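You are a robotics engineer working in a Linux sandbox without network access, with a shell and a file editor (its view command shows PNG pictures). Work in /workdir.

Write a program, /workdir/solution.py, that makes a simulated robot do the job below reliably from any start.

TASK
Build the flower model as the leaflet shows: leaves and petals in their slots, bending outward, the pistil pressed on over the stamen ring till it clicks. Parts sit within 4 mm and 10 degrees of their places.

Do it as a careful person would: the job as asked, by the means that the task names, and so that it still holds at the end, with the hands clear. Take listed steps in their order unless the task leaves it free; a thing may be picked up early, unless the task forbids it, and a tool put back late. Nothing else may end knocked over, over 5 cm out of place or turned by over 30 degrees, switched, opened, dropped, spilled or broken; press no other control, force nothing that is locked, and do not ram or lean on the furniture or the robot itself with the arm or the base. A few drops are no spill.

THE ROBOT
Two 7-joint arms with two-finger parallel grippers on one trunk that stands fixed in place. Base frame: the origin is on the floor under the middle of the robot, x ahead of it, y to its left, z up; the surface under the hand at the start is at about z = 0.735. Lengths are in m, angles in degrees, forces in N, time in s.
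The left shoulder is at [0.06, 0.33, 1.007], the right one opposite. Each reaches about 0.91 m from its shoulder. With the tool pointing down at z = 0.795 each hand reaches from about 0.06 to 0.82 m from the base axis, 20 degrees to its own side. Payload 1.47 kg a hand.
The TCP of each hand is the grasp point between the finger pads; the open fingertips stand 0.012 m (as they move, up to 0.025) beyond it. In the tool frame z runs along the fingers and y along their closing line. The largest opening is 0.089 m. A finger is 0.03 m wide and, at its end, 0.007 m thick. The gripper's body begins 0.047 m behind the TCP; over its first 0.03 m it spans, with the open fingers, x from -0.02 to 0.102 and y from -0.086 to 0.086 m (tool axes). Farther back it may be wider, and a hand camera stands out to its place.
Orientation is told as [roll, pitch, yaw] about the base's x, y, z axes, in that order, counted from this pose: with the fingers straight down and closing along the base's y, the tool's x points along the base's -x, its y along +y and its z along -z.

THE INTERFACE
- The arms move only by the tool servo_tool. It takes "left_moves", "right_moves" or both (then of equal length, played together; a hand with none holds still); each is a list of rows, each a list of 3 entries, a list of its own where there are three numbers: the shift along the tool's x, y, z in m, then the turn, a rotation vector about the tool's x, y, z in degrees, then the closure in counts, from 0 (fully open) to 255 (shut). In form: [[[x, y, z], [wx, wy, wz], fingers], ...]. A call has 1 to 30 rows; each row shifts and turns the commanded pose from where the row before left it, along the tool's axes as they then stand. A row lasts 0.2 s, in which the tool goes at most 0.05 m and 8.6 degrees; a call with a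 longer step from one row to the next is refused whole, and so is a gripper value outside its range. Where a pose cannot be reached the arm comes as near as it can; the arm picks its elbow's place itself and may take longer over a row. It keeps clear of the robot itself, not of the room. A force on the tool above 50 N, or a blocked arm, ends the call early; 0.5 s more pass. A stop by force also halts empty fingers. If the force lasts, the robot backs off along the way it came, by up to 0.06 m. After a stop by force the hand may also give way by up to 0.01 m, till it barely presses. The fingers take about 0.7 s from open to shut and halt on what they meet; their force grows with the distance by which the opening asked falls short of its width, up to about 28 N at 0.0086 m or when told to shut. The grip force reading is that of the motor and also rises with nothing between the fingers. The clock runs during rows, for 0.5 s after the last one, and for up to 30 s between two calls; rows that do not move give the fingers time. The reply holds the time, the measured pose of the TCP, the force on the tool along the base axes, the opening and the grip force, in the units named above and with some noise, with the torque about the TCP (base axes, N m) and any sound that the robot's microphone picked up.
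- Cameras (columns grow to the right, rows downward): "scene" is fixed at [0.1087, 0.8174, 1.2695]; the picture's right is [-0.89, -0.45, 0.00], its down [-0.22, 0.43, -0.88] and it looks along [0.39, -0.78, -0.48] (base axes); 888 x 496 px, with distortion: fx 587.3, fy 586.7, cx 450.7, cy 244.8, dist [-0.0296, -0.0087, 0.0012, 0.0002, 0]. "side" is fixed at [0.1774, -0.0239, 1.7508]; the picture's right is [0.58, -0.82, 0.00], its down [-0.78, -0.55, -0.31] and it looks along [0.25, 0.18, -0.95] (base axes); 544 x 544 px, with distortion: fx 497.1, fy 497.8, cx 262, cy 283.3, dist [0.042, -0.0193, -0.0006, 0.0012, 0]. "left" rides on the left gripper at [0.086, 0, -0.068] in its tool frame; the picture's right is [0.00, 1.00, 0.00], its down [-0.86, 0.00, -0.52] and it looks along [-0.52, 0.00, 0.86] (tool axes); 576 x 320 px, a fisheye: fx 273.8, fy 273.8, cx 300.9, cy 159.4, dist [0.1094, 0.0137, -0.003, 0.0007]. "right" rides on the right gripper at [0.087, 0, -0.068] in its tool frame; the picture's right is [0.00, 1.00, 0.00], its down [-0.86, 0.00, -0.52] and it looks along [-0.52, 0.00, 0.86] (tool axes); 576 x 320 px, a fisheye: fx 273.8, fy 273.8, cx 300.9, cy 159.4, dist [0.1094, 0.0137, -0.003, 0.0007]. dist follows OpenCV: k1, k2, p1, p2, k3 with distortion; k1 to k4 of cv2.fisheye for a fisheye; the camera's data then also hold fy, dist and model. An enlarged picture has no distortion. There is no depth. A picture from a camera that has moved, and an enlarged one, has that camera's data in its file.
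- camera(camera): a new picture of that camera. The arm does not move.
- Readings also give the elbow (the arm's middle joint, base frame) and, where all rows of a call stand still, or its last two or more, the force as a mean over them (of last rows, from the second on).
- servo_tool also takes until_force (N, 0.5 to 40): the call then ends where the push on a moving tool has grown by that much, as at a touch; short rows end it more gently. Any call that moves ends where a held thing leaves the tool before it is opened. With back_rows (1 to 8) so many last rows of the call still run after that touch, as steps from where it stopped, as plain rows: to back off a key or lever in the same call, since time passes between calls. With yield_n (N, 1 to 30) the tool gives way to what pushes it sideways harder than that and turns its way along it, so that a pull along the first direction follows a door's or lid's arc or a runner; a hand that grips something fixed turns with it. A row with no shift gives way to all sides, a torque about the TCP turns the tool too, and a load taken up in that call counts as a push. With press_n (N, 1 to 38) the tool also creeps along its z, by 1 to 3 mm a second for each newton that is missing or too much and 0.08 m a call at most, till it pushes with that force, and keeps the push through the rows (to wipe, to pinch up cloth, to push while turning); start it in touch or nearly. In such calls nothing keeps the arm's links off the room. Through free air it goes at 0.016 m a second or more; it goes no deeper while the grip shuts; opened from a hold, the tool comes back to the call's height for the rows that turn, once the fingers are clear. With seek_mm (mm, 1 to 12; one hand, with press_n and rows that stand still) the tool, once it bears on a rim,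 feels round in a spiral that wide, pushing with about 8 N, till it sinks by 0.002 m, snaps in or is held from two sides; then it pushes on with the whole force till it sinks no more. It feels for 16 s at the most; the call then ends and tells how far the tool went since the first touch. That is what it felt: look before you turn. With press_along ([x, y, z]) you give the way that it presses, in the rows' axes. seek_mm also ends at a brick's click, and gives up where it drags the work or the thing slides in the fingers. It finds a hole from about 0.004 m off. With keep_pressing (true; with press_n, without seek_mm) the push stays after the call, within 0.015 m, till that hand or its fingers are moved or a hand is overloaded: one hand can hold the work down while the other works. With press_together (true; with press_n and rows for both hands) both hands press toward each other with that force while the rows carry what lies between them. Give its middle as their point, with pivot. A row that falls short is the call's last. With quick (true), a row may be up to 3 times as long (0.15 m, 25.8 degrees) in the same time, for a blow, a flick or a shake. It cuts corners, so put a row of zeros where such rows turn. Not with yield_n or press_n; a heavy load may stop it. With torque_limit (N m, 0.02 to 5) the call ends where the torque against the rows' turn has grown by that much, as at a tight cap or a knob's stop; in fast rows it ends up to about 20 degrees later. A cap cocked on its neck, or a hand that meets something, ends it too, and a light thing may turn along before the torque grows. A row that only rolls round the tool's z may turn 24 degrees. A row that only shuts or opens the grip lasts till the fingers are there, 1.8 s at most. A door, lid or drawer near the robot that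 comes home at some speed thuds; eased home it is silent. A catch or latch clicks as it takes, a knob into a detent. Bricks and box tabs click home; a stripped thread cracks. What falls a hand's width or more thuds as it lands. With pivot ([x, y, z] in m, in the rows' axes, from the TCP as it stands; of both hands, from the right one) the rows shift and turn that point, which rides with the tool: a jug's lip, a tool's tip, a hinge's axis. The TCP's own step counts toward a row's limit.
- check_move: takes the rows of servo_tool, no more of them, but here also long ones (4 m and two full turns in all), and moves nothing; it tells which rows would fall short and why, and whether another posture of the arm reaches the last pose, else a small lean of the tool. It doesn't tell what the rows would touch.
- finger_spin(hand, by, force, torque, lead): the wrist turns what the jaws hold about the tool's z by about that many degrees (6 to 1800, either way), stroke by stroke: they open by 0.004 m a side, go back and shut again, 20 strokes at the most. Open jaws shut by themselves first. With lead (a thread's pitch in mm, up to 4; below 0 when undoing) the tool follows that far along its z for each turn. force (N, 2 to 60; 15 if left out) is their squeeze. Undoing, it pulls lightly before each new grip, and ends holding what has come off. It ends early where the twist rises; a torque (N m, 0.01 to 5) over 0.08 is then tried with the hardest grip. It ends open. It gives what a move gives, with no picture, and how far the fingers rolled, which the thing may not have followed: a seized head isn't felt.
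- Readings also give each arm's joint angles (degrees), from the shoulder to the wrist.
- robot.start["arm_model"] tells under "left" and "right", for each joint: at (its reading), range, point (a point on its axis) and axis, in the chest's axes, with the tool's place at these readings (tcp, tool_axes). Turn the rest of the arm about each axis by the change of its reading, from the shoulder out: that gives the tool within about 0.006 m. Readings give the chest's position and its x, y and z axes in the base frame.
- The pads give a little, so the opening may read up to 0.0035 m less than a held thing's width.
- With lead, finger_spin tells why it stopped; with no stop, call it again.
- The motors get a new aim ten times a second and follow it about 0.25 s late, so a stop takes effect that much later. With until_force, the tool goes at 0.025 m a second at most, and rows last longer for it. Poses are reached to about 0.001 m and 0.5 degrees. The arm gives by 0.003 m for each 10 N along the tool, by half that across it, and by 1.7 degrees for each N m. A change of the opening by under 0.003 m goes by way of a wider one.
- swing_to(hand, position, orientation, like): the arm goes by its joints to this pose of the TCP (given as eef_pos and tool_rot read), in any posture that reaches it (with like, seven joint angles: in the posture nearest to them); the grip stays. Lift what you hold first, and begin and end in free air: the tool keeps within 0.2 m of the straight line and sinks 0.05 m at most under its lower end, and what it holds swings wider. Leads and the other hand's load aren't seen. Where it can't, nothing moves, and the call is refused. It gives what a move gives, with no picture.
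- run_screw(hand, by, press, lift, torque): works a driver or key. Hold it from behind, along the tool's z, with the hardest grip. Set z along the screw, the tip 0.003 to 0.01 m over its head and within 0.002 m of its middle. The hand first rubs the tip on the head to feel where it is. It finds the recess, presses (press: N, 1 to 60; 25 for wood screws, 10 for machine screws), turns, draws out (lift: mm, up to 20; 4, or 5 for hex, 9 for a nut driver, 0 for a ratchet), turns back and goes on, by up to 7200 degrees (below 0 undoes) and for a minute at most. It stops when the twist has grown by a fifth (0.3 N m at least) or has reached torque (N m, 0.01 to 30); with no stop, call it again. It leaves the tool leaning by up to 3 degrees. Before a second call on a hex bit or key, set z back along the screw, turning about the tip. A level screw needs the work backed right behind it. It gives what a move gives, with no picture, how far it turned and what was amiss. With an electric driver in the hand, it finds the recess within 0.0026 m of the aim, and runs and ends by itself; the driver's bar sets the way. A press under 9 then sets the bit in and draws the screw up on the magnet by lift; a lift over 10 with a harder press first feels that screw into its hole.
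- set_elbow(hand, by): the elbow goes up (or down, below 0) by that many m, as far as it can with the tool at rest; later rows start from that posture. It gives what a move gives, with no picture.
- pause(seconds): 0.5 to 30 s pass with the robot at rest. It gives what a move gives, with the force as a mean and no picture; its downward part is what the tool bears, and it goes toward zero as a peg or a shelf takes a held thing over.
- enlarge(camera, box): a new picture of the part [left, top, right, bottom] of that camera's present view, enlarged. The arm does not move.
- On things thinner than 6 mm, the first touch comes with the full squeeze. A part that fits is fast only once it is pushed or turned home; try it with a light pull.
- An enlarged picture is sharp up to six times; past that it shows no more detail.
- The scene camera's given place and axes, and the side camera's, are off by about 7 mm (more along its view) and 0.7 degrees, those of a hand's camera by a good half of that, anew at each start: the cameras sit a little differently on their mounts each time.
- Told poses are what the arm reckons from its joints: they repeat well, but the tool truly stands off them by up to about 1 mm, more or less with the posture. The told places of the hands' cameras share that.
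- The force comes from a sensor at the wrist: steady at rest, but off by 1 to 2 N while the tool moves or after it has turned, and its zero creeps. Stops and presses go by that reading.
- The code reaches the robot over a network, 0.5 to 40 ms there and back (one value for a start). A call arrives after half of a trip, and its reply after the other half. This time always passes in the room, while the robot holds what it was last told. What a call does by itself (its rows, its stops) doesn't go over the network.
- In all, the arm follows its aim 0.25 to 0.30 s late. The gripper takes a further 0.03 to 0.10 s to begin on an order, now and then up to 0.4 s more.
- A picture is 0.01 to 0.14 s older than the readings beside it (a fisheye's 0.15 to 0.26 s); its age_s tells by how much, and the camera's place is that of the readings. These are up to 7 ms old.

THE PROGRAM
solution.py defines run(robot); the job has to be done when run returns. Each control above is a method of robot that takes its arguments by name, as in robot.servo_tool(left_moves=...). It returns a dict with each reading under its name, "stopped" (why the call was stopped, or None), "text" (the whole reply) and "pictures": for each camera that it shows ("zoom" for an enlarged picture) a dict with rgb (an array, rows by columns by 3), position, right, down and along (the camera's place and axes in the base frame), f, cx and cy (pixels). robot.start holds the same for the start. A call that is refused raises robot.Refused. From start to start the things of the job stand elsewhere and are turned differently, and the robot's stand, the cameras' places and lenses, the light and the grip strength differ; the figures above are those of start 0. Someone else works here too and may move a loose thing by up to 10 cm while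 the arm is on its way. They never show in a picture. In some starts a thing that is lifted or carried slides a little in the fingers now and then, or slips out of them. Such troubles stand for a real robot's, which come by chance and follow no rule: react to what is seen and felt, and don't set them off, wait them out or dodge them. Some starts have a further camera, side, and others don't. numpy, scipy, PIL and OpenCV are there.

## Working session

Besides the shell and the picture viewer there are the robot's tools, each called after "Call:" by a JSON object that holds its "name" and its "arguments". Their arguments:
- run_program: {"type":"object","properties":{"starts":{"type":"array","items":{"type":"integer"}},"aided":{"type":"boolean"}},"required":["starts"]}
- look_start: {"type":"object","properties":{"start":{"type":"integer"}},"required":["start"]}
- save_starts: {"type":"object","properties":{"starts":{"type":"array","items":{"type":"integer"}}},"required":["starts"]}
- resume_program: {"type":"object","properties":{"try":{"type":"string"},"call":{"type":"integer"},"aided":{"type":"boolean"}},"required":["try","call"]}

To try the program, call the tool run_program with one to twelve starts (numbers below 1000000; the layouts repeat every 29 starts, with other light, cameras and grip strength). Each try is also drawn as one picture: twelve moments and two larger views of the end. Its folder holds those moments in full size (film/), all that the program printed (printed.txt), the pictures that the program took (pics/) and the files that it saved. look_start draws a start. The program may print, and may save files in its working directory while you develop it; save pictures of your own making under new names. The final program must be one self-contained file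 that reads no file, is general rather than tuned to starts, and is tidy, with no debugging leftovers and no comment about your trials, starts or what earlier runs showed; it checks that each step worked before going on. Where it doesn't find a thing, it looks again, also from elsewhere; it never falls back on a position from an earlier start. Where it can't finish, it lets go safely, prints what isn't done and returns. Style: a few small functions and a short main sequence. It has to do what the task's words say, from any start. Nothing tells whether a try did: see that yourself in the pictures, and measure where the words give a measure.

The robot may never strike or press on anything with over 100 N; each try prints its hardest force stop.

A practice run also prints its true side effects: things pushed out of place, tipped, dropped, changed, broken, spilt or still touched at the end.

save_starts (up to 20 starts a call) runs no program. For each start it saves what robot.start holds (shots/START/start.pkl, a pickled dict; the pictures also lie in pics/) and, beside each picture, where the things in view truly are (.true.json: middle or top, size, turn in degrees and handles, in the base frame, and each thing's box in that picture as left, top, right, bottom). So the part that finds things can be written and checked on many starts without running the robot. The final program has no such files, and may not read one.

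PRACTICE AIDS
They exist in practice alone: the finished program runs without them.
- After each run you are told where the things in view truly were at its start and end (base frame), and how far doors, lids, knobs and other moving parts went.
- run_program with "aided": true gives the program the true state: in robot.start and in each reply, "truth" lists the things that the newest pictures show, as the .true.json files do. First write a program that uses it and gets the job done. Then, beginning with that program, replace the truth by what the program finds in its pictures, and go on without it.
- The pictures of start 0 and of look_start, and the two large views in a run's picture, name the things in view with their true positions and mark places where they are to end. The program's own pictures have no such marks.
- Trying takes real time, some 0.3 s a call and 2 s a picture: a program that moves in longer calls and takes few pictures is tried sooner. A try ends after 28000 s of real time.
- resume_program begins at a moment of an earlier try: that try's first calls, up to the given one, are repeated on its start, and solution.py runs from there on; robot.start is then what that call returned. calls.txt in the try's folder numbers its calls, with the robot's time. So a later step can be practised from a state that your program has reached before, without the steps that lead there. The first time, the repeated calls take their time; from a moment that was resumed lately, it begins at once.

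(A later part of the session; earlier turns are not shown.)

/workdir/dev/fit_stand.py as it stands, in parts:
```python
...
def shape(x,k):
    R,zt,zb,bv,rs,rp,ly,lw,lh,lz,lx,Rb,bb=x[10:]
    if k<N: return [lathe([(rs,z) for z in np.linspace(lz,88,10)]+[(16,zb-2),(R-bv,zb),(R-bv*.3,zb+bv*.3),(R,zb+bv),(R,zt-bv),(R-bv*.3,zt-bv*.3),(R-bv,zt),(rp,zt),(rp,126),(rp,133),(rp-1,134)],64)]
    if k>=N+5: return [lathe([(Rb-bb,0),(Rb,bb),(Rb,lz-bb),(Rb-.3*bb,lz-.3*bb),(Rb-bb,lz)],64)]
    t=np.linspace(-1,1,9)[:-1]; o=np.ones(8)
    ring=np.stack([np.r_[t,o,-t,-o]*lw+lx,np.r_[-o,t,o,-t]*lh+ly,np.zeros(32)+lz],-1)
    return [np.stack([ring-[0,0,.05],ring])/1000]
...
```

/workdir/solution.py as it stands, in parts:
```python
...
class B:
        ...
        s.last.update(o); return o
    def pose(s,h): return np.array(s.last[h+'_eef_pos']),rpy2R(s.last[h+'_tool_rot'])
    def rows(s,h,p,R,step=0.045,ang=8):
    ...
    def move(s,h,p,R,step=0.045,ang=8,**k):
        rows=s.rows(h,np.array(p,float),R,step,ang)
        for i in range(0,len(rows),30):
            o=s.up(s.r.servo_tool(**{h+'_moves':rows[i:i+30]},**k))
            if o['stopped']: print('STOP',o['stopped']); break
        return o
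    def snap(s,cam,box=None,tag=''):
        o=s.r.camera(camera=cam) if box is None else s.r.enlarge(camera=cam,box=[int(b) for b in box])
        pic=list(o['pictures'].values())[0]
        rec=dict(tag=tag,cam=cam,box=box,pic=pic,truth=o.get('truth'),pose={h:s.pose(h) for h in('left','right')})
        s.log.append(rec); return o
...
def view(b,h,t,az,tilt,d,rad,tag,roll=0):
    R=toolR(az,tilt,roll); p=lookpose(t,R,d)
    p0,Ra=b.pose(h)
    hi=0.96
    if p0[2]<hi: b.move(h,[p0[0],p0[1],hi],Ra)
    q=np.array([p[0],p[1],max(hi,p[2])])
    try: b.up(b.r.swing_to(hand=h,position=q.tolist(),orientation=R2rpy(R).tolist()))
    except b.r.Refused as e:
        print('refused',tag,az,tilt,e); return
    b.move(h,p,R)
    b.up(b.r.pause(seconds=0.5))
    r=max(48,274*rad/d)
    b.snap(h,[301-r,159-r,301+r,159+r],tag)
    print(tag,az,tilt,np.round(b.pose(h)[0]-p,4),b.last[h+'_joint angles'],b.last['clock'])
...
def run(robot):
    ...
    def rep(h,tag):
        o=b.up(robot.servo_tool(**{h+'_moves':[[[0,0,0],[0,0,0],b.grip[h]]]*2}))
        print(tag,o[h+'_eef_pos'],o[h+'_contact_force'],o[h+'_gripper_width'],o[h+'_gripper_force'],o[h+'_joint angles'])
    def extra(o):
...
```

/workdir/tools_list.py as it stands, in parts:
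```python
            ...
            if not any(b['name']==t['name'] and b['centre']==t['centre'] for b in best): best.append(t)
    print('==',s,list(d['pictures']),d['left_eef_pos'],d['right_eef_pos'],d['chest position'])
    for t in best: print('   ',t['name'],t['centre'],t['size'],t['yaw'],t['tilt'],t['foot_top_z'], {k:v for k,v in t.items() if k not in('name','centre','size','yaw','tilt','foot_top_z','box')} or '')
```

View /tmp/a.png

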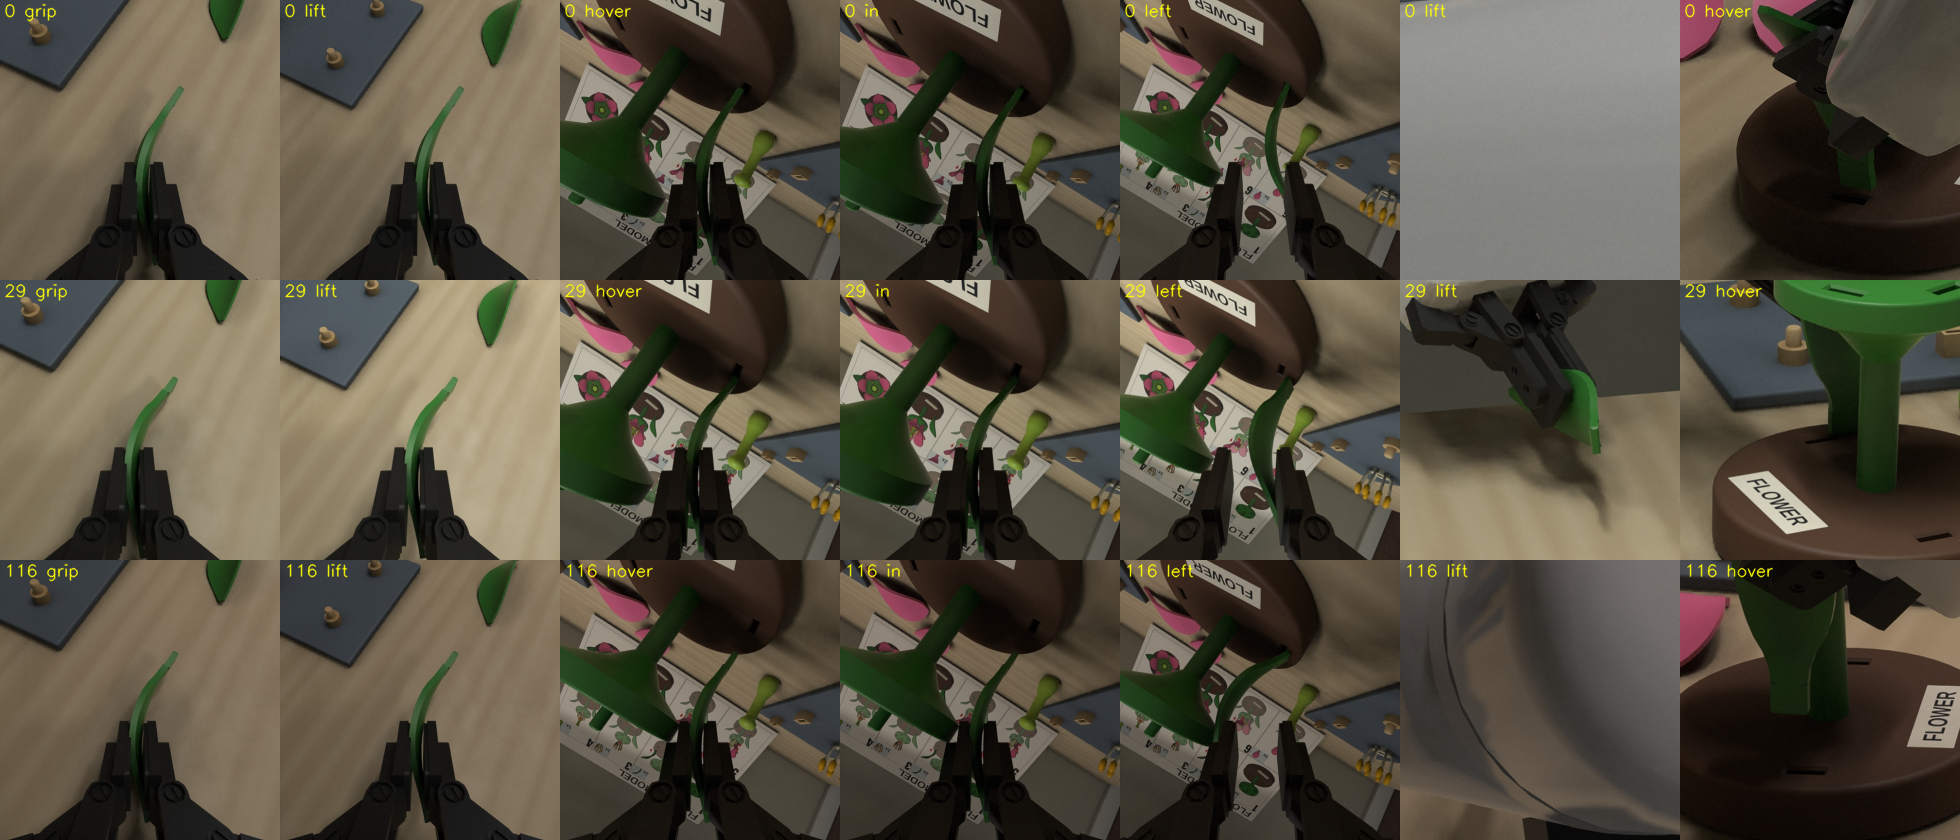

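```bash
mkdir -p /workdir/src; cd /workdir; cat > src/1_shapes.py <<'E'
"""Builds the flower model: two leaves, the stamen ring, the pistil, then five petals.

The hand cameras find each part by fitting its outline. A planner picks a grip that suits both
the part as it lies and its seat; where there is none, the part is first laid down handier.
Poses are 4 x 4 matrices in the base frame. Shapes are in mm, all other lengths in m.
"""
from dataclasses import dataclass
from itertools import product

import cv2
import numpy as np
from numpy.linalg import inv, norm
from scipy import ndimage
from scipy.spatial import cKDTree
from scipy.spatial.transform import Rotation

TABLE = 0.735
MM = 0.001


class Setback(Exception):
    """A step did not work out: look at the table again and plan anew."""


# ---------------------------------------------------------------- poses

def pose(place=(0, 0, 0), axes=np.eye(3)):
    matrix = np.eye(4)
    matrix[:3, :3], matrix[:3, 3] = axes, place
    return matrix


def turn(axis, degrees):
    return pose(axes=Rotation.from_euler(axis, degrees, degrees=True).as_matrix())


def raised(frame, height):
    return pose((0, 0, height)) @ frame


def nudge(vector):
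    return pose(vector[:3], Rotation.from_rotvec(vector[3:]).as_matrix())


def carry(frame, points):
    return points @ frame[:3, :3].T + frame[:3, 3]


def apart(a, b):
    """Distance and angle (degrees) between two poses."""
    cosine = (np.trace(a[:3, :3].T @ b[:3, :3]) - 1) / 2
    return norm(a[:3, 3] - b[:3, 3]), np.degrees(np.arccos(np.clip(cosine, -1, 1)))


def between(a, b, share):
    spin = Rotation.from_matrix(a[:3, :3].T @ b[:3, :3]).as_rotvec()
    return pose(a[:3, 3] + share * (b - a)[:3, 3],
                a[:3, :3] @ Rotation.from_rotvec(share * spin).as_matrix())


def unit(vector):
    return np.asarray(vector) / (norm(vector, axis=-1, keepdims=True) + 1e-12)


# ---------------------------------------------------------------- shapes

class Mesh:
    """Closed tubes, each given as rings of points."""

    def __init__(self, *tubes):
        points, faces, count = [], [], 0
        for tube in tubes:
            caps = tube[[0, -1]].mean(1, keepdims=True) + 0 * tube[:2]
            tube = np.concatenate([caps[:1], tube, caps[1:]])
            here = count + np.arange(tube[..., 0].size).reshape(tube.shape[:2])
            beside = np.roll(here, -1, 1)
            faces.append(np.stack([here[:-1], beside[:-1], beside[1:], here[1:]], -1).reshape(-1, 4))
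            points.append(tube.reshape(-1, 3))
            count += here.size
        self.points, self.faces = np.concatenate(points) * MM, np.concatenate(faces)
        self.middle = (self.points.min(0) + self.points.max(0)) / 2
        edges = np.stack([self.faces, np.roll(self.faces, -1, 1)], -1).reshape(-1, 2)
        key = edges.min(1) * count + edges.max(1)
        order = np.argsort(key, kind="stable")
        twins = np.flatnonzero(np.diff(key[order]) == 0)
        self.edges = edges[order[twins]]
        self.edge_faces = np.stack([order[twins], order[twins + 1]], 1) // 4


def lathe(profile, sides):
    """A round tube from rows of (radius, z) or (radius, z, x of the ring's middle)."""
    angle = np.arange(sides) * 2 * np.pi / sides
    return np.array([np.c_[r * np.cos(angle) + sum(x), r * np.sin(angle), z + 0 * angle]
                     for r, z, *x in profile])


def blade(length, thickness, bend, cup, half_widths):
    """A leaf or petal: its tab stands on the origin and the blade bends toward +x."""
    along = np.linspace(0, 1, len(half_widths))
    chords = np.radians(np.polyval(bend, (along[1:] + along[:-1]) / 2))
    x = np.r_[0, 0, 0, np.cumsum(np.sin(chords)) * length * along[1]][:, None]
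    z = np.r_[0, 5, 10, 10 + np.cumsum(np.cos(chords)) * length * along[1]][:, None]
    lean = np.r_[0, 0, np.radians(np.polyval(bend, along))][:, None]
    y = np.outer(np.r_[7, 7, half_widths], np.r_[np.linspace(-1, 1, 9), np.linspace(1, -1, 9)])
    out = np.repeat([0.5, -0.5], 9) * thickness - np.r_[0, 0, np.polyval(cup, along)][:, None] * y ** 2
    return np.stack([x + out * np.cos(lean), y, z - out * np.sin(lean)], -1)


def plate(half_x, half_y, y, z):
    run, side = np.linspace(-1, 1, 12, endpoint=False), np.ones(12)
    rim = np.c_[np.r_[run, side, -run, -side] * half_x, np.r_[-side, run, side, -run] * half_y + y]
    return np.array([np.c_[rim, np.full(48, height)] for height in (z - 0.05, z)])


def eight(tube):
    return [carry(turn("z", angle), tube) for angle in range(0, 360, 45)]


PETAL_MESH = Mesh(blade(79.8, 3.5, (10.7, 50.2, -0.8), (-0.007, 0.0018, 0.0094),
                        (7.0, 7.4, 8.9, 12.9, 16.0, 18.2, 20.3, 22.3, 23.9, 25.1, 25.7, 25.6, 24.6,
                         22.3, 18.5, 13.1, 2.2)))
LEAF_MESH = Mesh(blade(96.5, 3.1, (-33.8, 87.6, -6.5), (-0.0071, 0.006, 0.0131),
                       (7.3, 7.5, 9.0, 12.7, 15.6, 17.0, 18.2, 18.8, 18.8, 18.4, 17.2, 15.8, 13.5,
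                        11.0, 8.4, 5.2, 2.5)))
PISTIL_MESH = Mesh(lathe([(7, 0), (9.1, 3), (10.2, 6), (10.9, 9), (10.8, 12), (10, 15), (9.1, 18),
                          (7.5, 22), (5.8, 26), (5.7, 32), (5.6, 39), (5.5, 46), (5.4, 53),
                          (7.3, 56), (9.3, 58.5), (9.6, 61), (9.3, 63), (7.3, 65), (1, 66)], 24))
ANTHERS = eight(lathe([(2.7, 29.4, 20), (3.6, 33.2, 20), (3.6, 39.5, 20), (1.7, 43, 20)], 10))
FILAMENTS = eight(lathe([(1.5, 2, 11), (1.5, 7, 16), (1.5, 18, 18), (1.5, 29.4, 20)], 6))
ANTHER_MESH = Mesh(*ANTHERS)
RING_MESH = Mesh(lathe([(12, 0), (12, 6)], 24), *ANTHERS, *FILAMENTS)
BASE_TOP, DISC_TOP, PEG_TOP = 24.5, 118.5, 134
CROWN = lathe([(7.6, z) for z in np.linspace(BASE_TOP, 84, 9)]
              + [(13, 94), (19, 105.5), (41, 105.5), (42.4, 106.1), (43, 107.5), (43, 112),
                 (43, 116.5), (42.4, 117.9)] + [(r, DISC_TOP) for r in (41, 33, 25, 15, 4)]
              + [(4, 126), (4, PEG_TOP - 1), (3, PEG_TOP)], 48)
CROWN_MESH = Mesh(CROWN)
LABEL_MESH = Mesh(plate(28.4, 9.4, -44, BASE_TOP))
STAND_MESH = Mesh(CROWN, lathe([(66, 0), (66, 12)] + [(r, BASE_TOP) for r in (66, 55, 40, 25)], 48))


def finger_reach(opening):
    """How far the fingertips stand beyond the TCP: their linkage swings on an arc."""
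    return np.sqrt(0.055 ** 2 - (opening / 2 - 0.009) ** 2) - 0.030


def hand_boxes(opening):
    """The gripper as boxes (low corner, high corner) in the tool frame; the fingers come first."""
    gap, tip = opening / 2 / MM, finger_reach(opening) / MM
    knuckle = np.interp(gap, (0, 24, 45), (53, 74, 87))
    finger = [((-16, gap, tip - 40), (16, gap + 6.5, tip)),
              ((-9, gap + 6, tip - 45), (9, gap + 13.5, tip - 8)),
              ((-15, gap, -50), (15, gap + 19, tip - 40)),
              ((-9, gap, -50), (9, gap + 35, tip - 47)),
              ((-7, gap, -85), (7, knuckle, tip - 56))]
    boxes = [np.sort(np.array(box) * (1, side, 1), 0) for box in finger for side in (1, -1)]
    boxes += [((-28, -51, -85), (28, 51, -47)), ((-38, -51, -160), (38, 51, -85)),
              ((-57, -17, -122), (-30, 17, -82)), ((74, -14, -100), (110, 14, -65)),
              ((35, -8, -128), (80, 8, -88)), ((-42, -42, -300), (42, 42, -160))]
    return np.array(boxes) * MM


def corners(boxes):
    return boxes[:, list(product((0, 1), repeat=3)), (0, 1, 2)]


E
cat > src/2_vision.py <<'E'
# ---------------------------------------------------------------- pictures

# Hue, its spread (degrees) and least strength of each colour, counted from the table's colour.
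COLOURS = {"pink": (-40, 22, 0.34), "green": (147, 21, 0.33), "lime": (110, 15, 0.33),
           "orange": (82, 14, 0.42), "blue": (-125, 30, 0.19)}


def sample(image, pixels, order=0, outside=0):
    return ndimage.map_coordinates(image, [pixels[..., 1], pixels[..., 0]], order=order, cval=outside)


class View:
    """An enlarged picture from a hand camera, its colours told relative to the table's."""

    def __init__(self, picture, hand):
        axes = np.column_stack([picture[axis] for axis in ("right", "down", "along")])
        self.told = pose(picture["position"], Rotation.from_matrix(axes).as_matrix())
        self.hand, self.focal, self.centre = hand, picture["f"], (picture["cx"], picture["cy"])
        self.light = cv2.GaussianBlur(np.float32(picture["rgb"] / hand.table_colour), (0, 0), 0.7)
        red, green, blue = np.log(self.light + 0.04).transpose(2, 0, 1)
        self.chroma = red - green + 1j * (green - blue)
        self.visible = np.ones(red.shape, np.uint8)
        self.fields = {}

    @property
    def pose(self):
        return self.told @ self.hand.mount

    def pixels(self, points):
        local = carry(inv(self.pose), points)
        return local[..., :2] / np.maximum(local[..., 2:], 0.005) * self.focal + self.centre

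    def hide(self, hand):
        """Marks what a gripper covers."""
        boxes = hand_boxes(hand.opening) + np.array([[-MM], [MM]])
        for box in carry(hand.pose, corners(boxes)):
            if carry(inv(self.pose), box)[:, 2].min() > 0.01:
                cv2.fillConvexPoly(self.visible, cv2.convexHull(np.int32(self.pixels(box))), 0)

    def mask(self, colour):
        if colour == "white":
            return np.uint8((self.light[..., 2] > 0.6) & (self.chroma.real < 0.03)
                            & (self.chroma.imag < 0.1))
        hue, spread, least = COLOURS[colour]
        off = np.angle(self.chroma * np.exp(-1j * np.radians(hue)), deg=True)
        return np.uint8((abs(off) < spread) & (abs(self.chroma) > least))

    def field(self, colour):
        """Distance in pixels to the border of a colour, below zero inside it."""
        if colour not in self.fields:
            mask = cv2.medianBlur(self.mask(colour), 3)
            inner, outer = (cv2.distanceTransform(m, cv2.DIST_L2, 5) - 0.5 for m in (mask, 1 - mask))
            self.fields[colour] = cv2.GaussianBlur(np.where(mask, -inner, outer), (0, 0), 0.8)
        return self.fields[colour]

    def draw(self, mesh, frame):
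        image = np.zeros_like(self.visible)
        for face in np.int32(self.pixels(carry(frame, mesh.points))[mesh.faces] * 16):
            cv2.fillConvexPoly(image, face, 1, cv2.LINE_8, 4)
        return image

    def outline(self, mesh, frame, covers=()):
        """The visible rim of a shape: points, outward normals in the picture, and weights."""
        pixels = self.pixels(carry(frame, mesh.points))
        quads = pixels[mesh.faces]
        a, b = quads[:, 2] - quads[:, 0], quads[:, 3] - quads[:, 1]
        facing = np.sign(a[:, 0] * b[:, 1] - a[:, 1] * b[:, 0])[mesh.edge_faces]
        rim = facing.prod(1) < 0
        ends = pixels[mesh.edges[rim]]
        run = ends[:, 1] - ends[:, 0]
        normals = unit(run[:, ::-1] * (1, -1)) * facing[rim, :1]
        free = self.visible & ~self.draw(mesh, frame)
        for cover in covers:
            free &= ~cover
        keep = sample(free, ends.mean(1) + 2 * normals) > 0
        points = carry(frame, mesh.points[mesh.edges[rim]].mean(1))
        return points[keep], normals[keep], np.minimum(norm(run[keep], axis=1), 15) / 15

    def filled(self, mesh, colour, frame):
        """How many visible pixels of a shape have its colour, and how many there are."""
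        area = self.draw(mesh, frame) & self.visible
        return np.array([np.count_nonzero(area & self.mask(colour)), np.count_nonzero(area)])


@dataclass(eq=False)
class Unknown:
    """A pose to be fitted, with how far it may be off along and about its own axes."""
    pose: np.ndarray
    slack: tuple


@dataclass(eq=False)
class Sighting:
    """A shape in a view. `shake` is an unknown error of the camera's pose."""
    view: View
    mesh: Mesh
    colour: str
    thing: Unknown
    shake: Unknown = None
    covers: tuple = ()
    matched: float = 0
    expected: float = 0


def slack(shift, degrees):
    return np.r_[np.ones(3) * shift, np.ones(3) * np.radians(degrees)]


def misfit(seen, reach):
    """Distances from a shape's rim to its colour's border, their weights, and their slopes."""
    view, field = seen.view, seen.view.field(seen.colour)
    error = view.pose @ inv(seen.shake.pose) @ inv(view.pose) if seen.shake else np.eye(4)
    frame = error @ seen.thing.pose
    points, normals, weights = view.outline(seen.mesh, frame, seen.covers)
    pixels = view.pixels(points)
    inner, gaps, outer = (sample(field, pixels + k * normals, 1, 99) for k in (-1, 0, 1))
    agrees = (outer - inner > 0.8) & (outer < 99)
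    seen.matched, seen.expected = weights @ (agrees & (abs(gaps) < 2)), weights.sum()

    def slopes(about):
        axes = about[:3, :3].T
        moves = [*axes, *(np.cross(axis, points - about[:3, 3]) for axis in axes)]
        return np.array([((view.pixels(points + 1e-5 * move) - pixels) * normals).sum(1)
                         for move in moves]).T / 1e-5

    return (gaps, weights * agrees / (1 + (gaps / reach) ** 2) ** 2,
            {seen.thing: slopes(frame), seen.shake: -slopes(view.pose)})


def fit(sightings, reach=25):
    """Moves the unknown poses till the shapes' rims lie on their colours' borders."""
    unknowns = list(dict.fromkeys(u for s in sightings for u in (s.thing, s.shake) if u))
    scale = np.concatenate([u.slack for u in unknowns])
    total = np.zeros(len(scale))
    for near in np.r_[np.geomspace(reach, 2, 11), 2, 2, 2]:
        normal, pull = np.eye(len(scale)) * (1 + near ** 2 / 4), total.copy()
        for seen in sightings:
            gaps, weights, slopes = misfit(seen, near)
            rows = np.hstack([slopes.get(u, np.zeros((len(gaps), 6))) for u in unknowns]) * scale
            normal += rows.T @ (rows * weights[:, None])
            pull += rows.T @ (weights * gaps)
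        step = -np.linalg.solve(normal, pull)
        total += step
        for unknown, move in zip(unknowns, (step * scale).reshape(-1, 6)):
            unknown.pose = unknown.pose @ nudge(move)


def match(sightings):
    """The share of the rims that the last fit found where it expected them."""
    return sum(s.matched for s in sightings) / (sum(s.expected for s in sightings) + 1)


E
cat > src/3_arms.py <<'E'
# ---------------------------------------------------------------- arms

UPPER_ARM = np.array([0.0525, 0, 0.293])
FOREARM = np.array([-0.0775, 0, 0.3425])
WRIST = np.array([-0.076, 0, 0.247])
WIDEST = 0.0888


def spins(axis, angles):
    return Rotation.from_rotvec(np.outer(angles, np.eye(3)[axis])).as_matrix()


class Hand:
    """One arm with its gripper and camera. Both hands share one dict of readings."""

    def __init__(self, robot, name, readings):
        self.robot, self.name, self.readings = robot, name, readings
        self.side = 1 if name == "left" else -1
        model = robot.start["arm_model"][name]
        self.shoulder = np.add(model["point"][0], robot.start["chest position"])
        self.limits = np.array(model["range"])
        self.mount = np.eye(4)
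        self.table_colour = np.median(robot.start["pictures"][name]["rgb"][:120, 150:430], (0, 1))
        self.closure = 0

    @property
    def pose(self):
        lean = turn("xyz", self.readings[self.name + "_tool_rot"])
        return pose(self.readings[self.name + "_eef_pos"]) @ lean @ turn("y", 180)

    @property
    def opening(self):
        return self.readings[self.name + "_gripper_width"]

    def strain(self, poses):
        """A quick measure of how awkward tool poses are; infinite where out of reach."""
        along = poses[..., :3, 2]
        back = poses[..., :3, 3] - WRIST[2] * along
        arm = back - self.shoulder
        stretch = np.hypot((arm * along).sum(-1), norm(np.cross(arm, along), axis=-1) + WRIST[0])
        across = -self.side * np.where(self.side * along[..., 1] > 0, back[..., 1], poses[..., 1, 3])
        cost = (1 - along[..., 2] + 20 * np.maximum(stretch - 0.59, 0)
                + 8 * np.maximum(0.3 - stretch, 0) + 8 * np.maximum(across - 0.08, 0))
        return np.where((stretch < 0.642) & (across < 0.25) & (back[..., 0] > 0.16), cost, np.inf)

    def postures(self, target):
        """Joint angles, elbows and wrists of the postures that reach a tool pose."""
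        q7 = np.radians(np.arange(-168, 169, 4.0)).repeat(4)
        wrist_flip, shoulder_flip = np.arange(len(q7)) % 2, np.arange(len(q7)) // 2 % 2
        link6 = target[:3, :3] @ spins(2, np.pi - q7)
        wrist = target[:3, 3] - link6 @ WRIST
        span = np.einsum("nji,nj->ni", link6, wrist - self.shoulder)
        upper, fore = norm(UPPER_ARM), norm(FOREARM)
        bend = ((span ** 2).sum(1) - upper ** 2 - fore ** 2) / (2 * upper * fore)
        q4 = np.arccos(UPPER_ARM @ FOREARM / upper / fore) + np.arccos(np.clip(bend, -1, 1))
        arm = spins(1, -q4) @ UPPER_ARM + FOREARM
        sine = -span[:, 1] / arm[:, 0]
        q5 = np.arctan2(sine, (1 - 2 * wrist_flip) * np.sqrt(np.maximum(1 - sine ** 2, 0)))
        q6 = np.arctan2(arm[:, 0] * np.cos(q5), arm[:, 2]) - np.arctan2(span[:, 0], span[:, 2])
        link3 = link6 @ spins(1, -q6) @ spins(2, -q5) @ spins(1, -q4)
        q1 = np.arctan2(link3[:, 1, 2], link3[:, 0, 2]) + np.pi * shoulder_flip
        q2 = np.arccos(np.clip(link3[:, 2, 2], -1, 1)) * (1 - 2 * shoulder_flip)
        q3 = np.arctan2(link3[:, 2, 1], -link3[:, 2, 0]) + np.pi * shoulder_flip
        joints = np.degrees(np.c_[q1, q2, q3, q4, q5, q6, q7])
        joints[:, ::2] *= -self.side
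        real = (abs(bend) < 1) & (abs(sine) < 1)
        return (joints[real] + 180) % 360 - 180, self.shoulder + link3[real] @ UPPER_ARM, wrist[real]

    def posture(self, target):
        """The best posture for a tool pose (elbow up, wrist off the table) and its cost."""
        joints, elbow, wrist = self.postures(target)
        if not len(joints):
            return None, np.inf
        room = np.minimum(joints - self.limits[:, 0], self.limits[:, 1] - joints).min(1)
        sideways = unit(np.cross(wrist - self.shoulder, elbow - self.shoulder))
        upright = unit(np.cross(wrist - self.shoulder, (0, 0, 1)))
        height = wrist[:, 2] - TABLE
        cost = (1 - (sideways * upright).sum(1) + np.maximum(25 - room, 0) / 15
                + ((joints[:, [0, 2, 4]] / (250, 200, 250)) ** 2).sum(1)
                + 20 * np.maximum(0.14 - height, 0))
        cost[(room < 6) | (height < 0.095) | (elbow[:, 2] < TABLE + 0.2)] = np.inf
        return joints[cost.argmin()], cost.min()

    def call(self, control, **arguments):
        try:
            reply = getattr(self.robot, control)(**arguments)
        except self.robot.Refused as refusal:
            raise Setback(f"{control} was refused: {refusal}") from None
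        self.readings.update(reply)
        return reply

    def servo(self, rows, **options):
        return self.call("servo_tool", **{self.name + "_moves": rows}, **options)

    def still(self, count):
        return [[[0, 0, 0], [0, 0, 0], self.closure]] * count

    def grip(self, opening):
        self.closure = int(np.clip(round(255 * (1 - opening / WIDEST)), 0, 255))
        self.servo(self.still(2))

    def slide(self, target, step, **options):
        """Goes straight toward a pose, easing in and out, by at most `step` a row."""
        start = self.pose
        distance, angle = apart(start, target)
        count = int(np.clip(np.ceil(1.5 * max(distance / step, angle / 8)), 1, 28))
        shares = np.linspace(0, 1, count + 1)
        path = [between(start, target, share) for share in shares ** 2 * (3 - 2 * shares)]
        moves = [inv(a) @ b for a, b in zip(path, path[1:])]
        rows = [[move[:3, 3].tolist(), Rotation.from_matrix(move[:3, :3]).as_rotvec(True).tolist(),
                 self.closure] for move in moves]
        return self.servo(rows + self.still(2), **options)

    def move(self, target, step=0.03, **options):
        self.arrive(self.slide(target, step, **options), target)

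    def swing(self, target, like=None):
        """Goes by the joints to a pose in free air, in the posture that suits the pose `like`."""
        joints, _ = self.posture(target if like is None else like)
        if joints is None:
            raise Setback("a pose is out of reach")
        lean = Rotation.from_matrix((target @ turn("y", 180))[:3, :3]).as_euler("xyz", degrees=True)
        self.arrive(self.call("swing_to", hand=self.name, position=target[:3, 3].tolist(),
                              orientation=lean.tolist(), like=joints.tolist()), target)

    def arrive(self, reply, target):
        distance, angle = apart(self.pose, target)
        if reply["stopped"] or distance > 0.008 or angle > 4:
            raise Setback(reply["stopped"] or "the arm fell short of a pose")

    def viewpoint(self, eye, target, top):
        """The tool pose that puts the camera at `eye`, facing `target`, its top toward `top`."""
        along = unit(np.subtract(target, eye))
        right = unit(np.cross(along, top))
        camera = pose(eye, np.column_stack([right, np.cross(along, right), along]))
        return camera @ inv(pose((0.086, 0, -0.068)) @ turn("y", -31) @ turn("z", 90))

    def zoom_box(self, target, radius):
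        """The part of the fisheye picture that shows a ball."""
        lens = self.robot.start["pictures"][self.name]
        camera = self.pose @ pose((0.086, 0, -0.068)) @ turn("y", -31) @ turn("z", 90)
        square = carry(inv(camera), target) + radius * np.array([(1, 0, 0), (-1, 0, 0), (0, 1, 0), (0, -1, 0)])
        angle = np.arctan2(norm(square[:, :2], axis=1), square[:, 2])[:, None]
        pixels = unit(square[:, :2]) * lens["f"] * angle * (1 + lens["dist"][0] * angle ** 2)
        pixels += (lens["cx"], lens["cy"])
        size = np.array(lens["rgb"].shape[1::-1])
        low = np.clip(pixels.min(0), 0, size - 40)
        return np.r_[low, np.clip(pixels.max(0), low + 40, size)].astype(int).tolist()


E
cat > dev/rec.py <<'E'


# ======== dev recorder
import pickle as _pk, time as _tm, traceback as _tb
_LOG = []; _TXT = []
def note(*a):
    _TXT.append(f"[{len(_LOG)} {_LOG[-1][3] if _LOG else 0}] " + " ".join(str(np.round(x, 4).tolist()) if isinstance(x, (np.ndarray, float, np.floating)) else str(x) for x in a))
class _Rec:
    def __init__(s, r): s.r = r; s.start = r.start; s.Refused = r.Refused; s.t = 0
    def __getattr__(s, n):
        def f(**k):
            try: o = getattr(s.r, n)(**k)
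            except s.r.Refused as e:
                _LOG.append((n, k, str(e), s.t)); note('REFUSED', n, e); raise
            s.t = o.get('clock', s.t)
            c = dict(o); c['pictures'] = {a: {x: y for x, y in p.items() if x != 'rgb'} for a, p in o['pictures'].items()}
            _LOG.append((n, k, c, s.t))
            for l in o['text'].split('\n'):
                if n not in ('enlarge', 'camera') and not l.startswith(('left_', 'right_', 'clock', 'chest', 'left joints', 'right joints', 'stops so far')): note('   >>', l[:150])
            return o
        return f
_run = run
def run(robot):
    t = _tm.process_time()
    try: _run(_Rec(robot))
    except Exception: note(_tb.format_exc()); raise
    finally:
        note('cpu', _tm.process_time() - t)
        _pk.dump((dict(robot.start), _LOG), open('log.pkl', 'wb')); open('notes.txt', 'w').write('\n'.join(_TXT) + '\n')
E
cat > dev/t_survey.py <<'E'
def run(robot):
    rd=dict(robot.start); H=[Hand(robot,n,rd) for n in('left','right')]
    def snap(h,box):
        v=View(h.call('enlarge',camera=h.name,box=box)['pictures']['zoom'],h)
        for k in H: v.hide(k)
        return v
    for h in sorted(H,key=lambda h:abs(h.pose[1,3])):
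        T=h.viewpoint((.47,.22*h.side,1.25),(.52,.17*h.side,TABLE),(1,0,0)); h.swing(T); note(h.posture(T),rd[h.name+'_joint angles'])
    h.servo(h.still(1))
    for h in H: snap(h,[50,0,550,320])
    things={}
    for t in robot.start['truth']+rd['truth']: things[t['name'],tuple(np.round(t['centre'],2))]=t
    for (n,_),t in things.items():
        if n=='flower stand': S=np.array(t['centre'])
        if n in('flower stand','green leaf','pink petal','pistil','stamen ring'):
            for h in H: snap(h,h.zoom_box(np.array(t['centre']),.1)); note('ZOOM',n,t['centre'])
    for h in H:
        az=np.arctan2(*(h.shoulder-S)[1::-1])
        for da,el,top in ((-25,50,90),(0,55,0),(25,45,-90)):
            a=az+np.radians(da); d=np.array([np.cos(a),np.sin(a),0]); eye=S+.36*(d*np.cos(np.radians(el))+[0,0,np.sin(np.radians(el))])
            T=h.viewpoint(eye,S,carry(turn('z',top),-d))
            try: h.swing(T)
            except Setback as e: note(e); continue
            note(h.posture(T),rd[h.name+'_joint angles']); h.servo(h.still(1)); snap(h,h.zoom_box(S,.11)); note('CAL')
        T=h.viewpoint((.40,.5*h.side,1.13),S+[0,0,.08],(0,0,-1)); h.swing(T); note(h.posture(T),rd[h.name+'_joint angles']); h.servo(h.still(1)); snap(h,h.zoom_box(S,.11)); note('CAL')
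E
cat src/1_shapes.py src/2_vision.py src/3_arms.py dev/t_survey.py dev/rec.py > solution.py
python3 - <<'E'
import pickle,numpy as np,time
from solution import *
np.set_printoptions(precision=2,suppress=True,linewidth=200)
class R: start=pickle.load(open('shots/0/start.pkl','rb'))
for n in('left','right'):
    h=Hand(R,n,dict(R.start)); t=time.time(); J,E,W=h.postures(h.pose); print(time.time()-t)
    q=np.array(R.start[n+'_joint angles']); print(q,J[abs(J-q).sum(1).argmin()],h.posture(h.pose))
    T=h.viewpoint((.47,.22*h.side,1.25),(.52,.17*h.side,TABLE),(1,0,0)); print(T[:3,3],h.posture(T))
    print(inv(h.pose)@View(R.start['pictures'][n],h).told-pose((0.086, 0, -0.068)) @ turn("y", -31) @ turn("z", 90))
    for S in ([.444,0,.8],[.744,-.109,.8],[.517,-.104,.8]):
        S=np.array(S);az=np.arctan2(*(h.shoulder-S)[1::-1])
        for da,el,top in ((-25,50,90),(0,55,0),(25,45,-90)):
            a=az+np.radians(da); d=np.array([np.cos(a),np.sin(a),0]); eye=S+.36*(d*np.cos(np.radians(el))+[0,0,np.sin(np.radians(el))])
            T=h.viewpoint(eye,S,carry(turn('z',top),-d)); print(T[:3,3],*h.posture(T))
        T=h.viewpoint((.40,.5*h.side,1.13),S+[0,0,.08],(0,0,-1)); print(T[:3,3],*h.posture(T))
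E
```

```text
0.0006711483001708984
[  51.8  -24.9  -40.2  127.   -16.5   73.3 -160.8] [  53.16  -25.54  -41.22  127.    -17.33   73.53 -160.  ] (array([  74.38,  -37.71,  -55.  ,  125.75,  -30.69,   79.83, -148.  ]), np.float64(0.4135017655953152))
[0.44 0.21 1.14] (array([ 15.64, -41.86,   3.98, 138.33,  -6.16,  47.43,  24.  ]), np.float64(0.008431258999905617))
[[-0.  0. -0.  0.]
 [-0.  0. -0.  0.]
 [ 0. -0. -0. -0.]
 [ 0.  0.  0.  0.]]
[0.34 0.13 1.  ] [ 57.12 -34.21   7.88 155.83 123.02 -31.9  -36.  ] 0.3005051574653647
[0.31 0.12 0.99] [  39.24  -56.82   11.58  169.    162.83   -1.83 -152.  ] 1.3500181207642634
[0.28 0.09 0.98] [ 67.31 -47.29 -11.44 158.75 151.62 -16.6  140.  ] 0.6498094738819636
[0.41 0.39 1.12] [-15.95 -17.08 -12.03 112.87  26.56  96.35  68.  ] 0.022975885485566533
[0.62 0.01 1.  ] [ 31.31  11.97  -4.19 114.92 -60.94  10.17 128.  ] 0.07565876843807834
[ 0.59 -0.01  0.99] [ 26.38  16.65   7.5  132.36   2.92 -34.94  -4.  ] 0.01338395625896734
[ 0.57 -0.05  0.98] [-16.37  19.19  49.36 126.24 -24.64  -9.67 -60.  ] 0.10734237884661818
[0.45 0.4  1.13] [-23.29 -19.16  -7.92 117.3   36.95  84.18  84.  ] 0.03424783443756081
[0.42 0.04 1.  ] [ 11.85 -25.08  23.65 155.48 -36.92  -0.75 108.  ] 0.056004392834633494
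[0.39 0.02 0.99] [   1.25  -33.91   48.25  152.43  149.61   18.44 -128.  ] 0.530867263410385
[ 0.36 -0.01  0.98] [ 14.83 -14.62  10.99 153.22 -76.1  -28.73  -8.  ] 0.10049310119689507
[0.42 0.39 1.13] [-14.25 -16.91 -15.29 113.06  30.65  94.9   72.  ] 0.03029181016992189
0.00037741661071777344
[  29.3   -0.7    3.9  107.1    0.1   73.6 -146.8] [ -33.14   -1.68   65.59  107.06    1.6    73.64 -148.  ] (array([ -33.14,   -1.68,   65.59,  107.06,    1.6 ,   73.64, -148.  ]), np.float64(0.12569747558174893))
[ 0.44 -0.21  1.14] (array([ 15.67, -41.88,   3.93, 138.34,  -6.2 ,  47.43,  24.  ]), np.float64(0.008356145499115352))
[[-0.  0. -0.  0.]
 [-0. -0. -0.  0.]
 [ 0. -0. -0. -0.]
 [ 0.  0.  0.  0.]]
[ 0.3  -0.08  1.  ] [  24.2   -34.24   -7.87  155.85 -123.03  -31.92   36.  ] 0.25767811729848206
[ 0.31 -0.12  0.99] [  39.24  -56.87   11.57  169.02  162.83   -1.86 -152.  ] 1.3511305817403458
[ 0.33 -0.15  0.98] [  14.04  -47.32   11.43  158.77 -151.63  -16.62 -140.  ] 0.5816455956196219
[ 0.41 -0.39  1.12] [-15.86 -17.06 -12.13 112.85  26.53  96.35  68.  ] 0.023026955821804723
[ 0.58 -0.13  1.  ] [  42.72   -4.5   -16.96  133.44   69.99    7.21 -136.  ] 0.11506128118563613
[ 0.57 -0.16  0.99] [ 17.9    2.92  -0.   151.97   0.   -40.89   0.  ] 0.005125431261976487
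[ 0.58 -0.2   0.98] [ -7.34   1.88  38.37 136.33  73.47 -24.1    8.  ] 0.12424443729695217
[ 0.47 -0.42  1.12] [-26.28 -20.15  -2.12 119.25  32.89  75.16  96.  ] 0.028644253487445547
[ 0.35 -0.15  1.  ] [   4.86  -33.4    -4.14  156.18 -118.88  -33.84   32.  ] 0.2402568017646599
[ 0.36 -0.18  0.99] [  24.33  -55.74   11.82  168.57  162.82   -1.08 -152.  ] 1.32242400916371
[ 0.37 -0.22  0.98] [  -0.37  -46.41   11.72  158.3  -151.45  -16.13 -140.  ] 0.5462703795062909
[ 0.43 -0.4   1.11] [-14.05 -19.04 -10.97 115.93  24.    87.12  80.  ] 0.01953250835776159
```

```bash
cd /workdir; ls -la . src dev runs; wc -l src/* dev/*.py
```

```text
.:
total 68
drwxr-xr-x  8 agent agent  4096 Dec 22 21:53 .
drwxr-xr-x 22 root  root   4096 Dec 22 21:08 ..
drwxr-xr-x  2 agent agent  4096 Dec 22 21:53 dev
drwxr-xr-x  2 agent agent  4096 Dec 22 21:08 pics
drwxr-xr-x 12 agent agent  4096 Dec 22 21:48 runs
drwxr-xr-x 31 agent agent  4096 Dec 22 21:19 shots
-rw-r--r--  1 agent agent 24596 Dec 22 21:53 solution.py
drwxr-xr-x  2 agent agent  4096 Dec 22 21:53 src
drwxr-xr-x  3 agent agent  4096 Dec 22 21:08 start0
-rw-r--r--  1 agent agent   641 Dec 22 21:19 tools_list.py
-rw-r--r--  1 agent agent   881 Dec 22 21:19 tools_list2.py

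dev:
total 56
drwxr-xr-x 2 agent agent 4096 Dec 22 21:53 .
drwxr-xr-x 8 agent agent 4096 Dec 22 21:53 ..
-rw-r--r-- 1 agent agent 2966 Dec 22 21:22 base0.py
-rw-r--r-- 1 agent agent  176 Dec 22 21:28 cal0.npy
-rw-r--r-- 1 agent agent 1120 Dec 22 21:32 col.py
-rw-r--r-- 1 agent agent 2792 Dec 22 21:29 fit_blade.py
-rw-r--r-- 1 agent agent 2015 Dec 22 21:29 fit_rp.py
-rw-r--r-- 1 agent agent 2564 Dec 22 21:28 fit_stand.py
-rw-r--r-- 1 agent agent 1085 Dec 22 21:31 grip_view.py
-rw-r--r-- 1 agent agent  781 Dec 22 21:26 mont.py
-rw-r--r-- 1 agent agent 1367 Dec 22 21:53 rec.py
-rw-r--r-- 1 agent agent 4668 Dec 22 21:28 sil.py
-rw-r--r-- 1 agent agent 1565 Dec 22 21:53 t_survey.py

runs:
total 48
drwxr-xr-x 12 agent agent 4096 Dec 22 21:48 .
drwxr-xr-x  8 agent agent 4096 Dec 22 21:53 ..
drwxr-xr-x  4 agent agent 4096 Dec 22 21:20 003_start0
drwxr-xr-x  4 agent agent 4096 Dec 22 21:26 004_start0
drwxr-xr-x  4 agent agent 4096 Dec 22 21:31 005_start0
drwxr-xr-x  4 agent agent 4096 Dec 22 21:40 006_start0
drwxr-xr-x  4 agent agent 4096 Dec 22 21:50 007_start0
drwxr-xr-x  4 agent agent 4096 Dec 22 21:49 007_start116
drwxr-xr-x  4 agent agent 4096 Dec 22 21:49 007_start145
drwxr-xr-x  4 agent agent 4096 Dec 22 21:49 007_start29
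drwxr-xr-x  4 agent agent 4096 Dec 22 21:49 007_start58
drwxr-xr-x  4 agent agent 4096 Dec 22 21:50 007_start87

src:
total 32
drwxr-xr-x 2 agent agent 4096 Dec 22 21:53 .
drwxr-xr-x 8 agent agent 4096 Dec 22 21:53 ..
-rw-r--r-- 1 agent agent 7232 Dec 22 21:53 1_shapes.py
-rw-r--r-- 1 agent agent 6760 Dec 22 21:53 2_vision.py
-rw-r--r-- 1 agent agent 7672 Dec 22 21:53 3_arms.py
  166 src/1_shapes.py
  152 src/2_vision.py
  150 src/3_arms.py
   59 dev/base0.py
   18 dev/col.py
   42 dev/fit_blade.py
   30 dev/fit_rp.py
   38 dev/fit_stand.py
   20 dev/grip_view.py
   14 dev/mont.py
   29 dev/rec.py
   81 dev/sil.py
   25 dev/t_survey.py
  824 total
```

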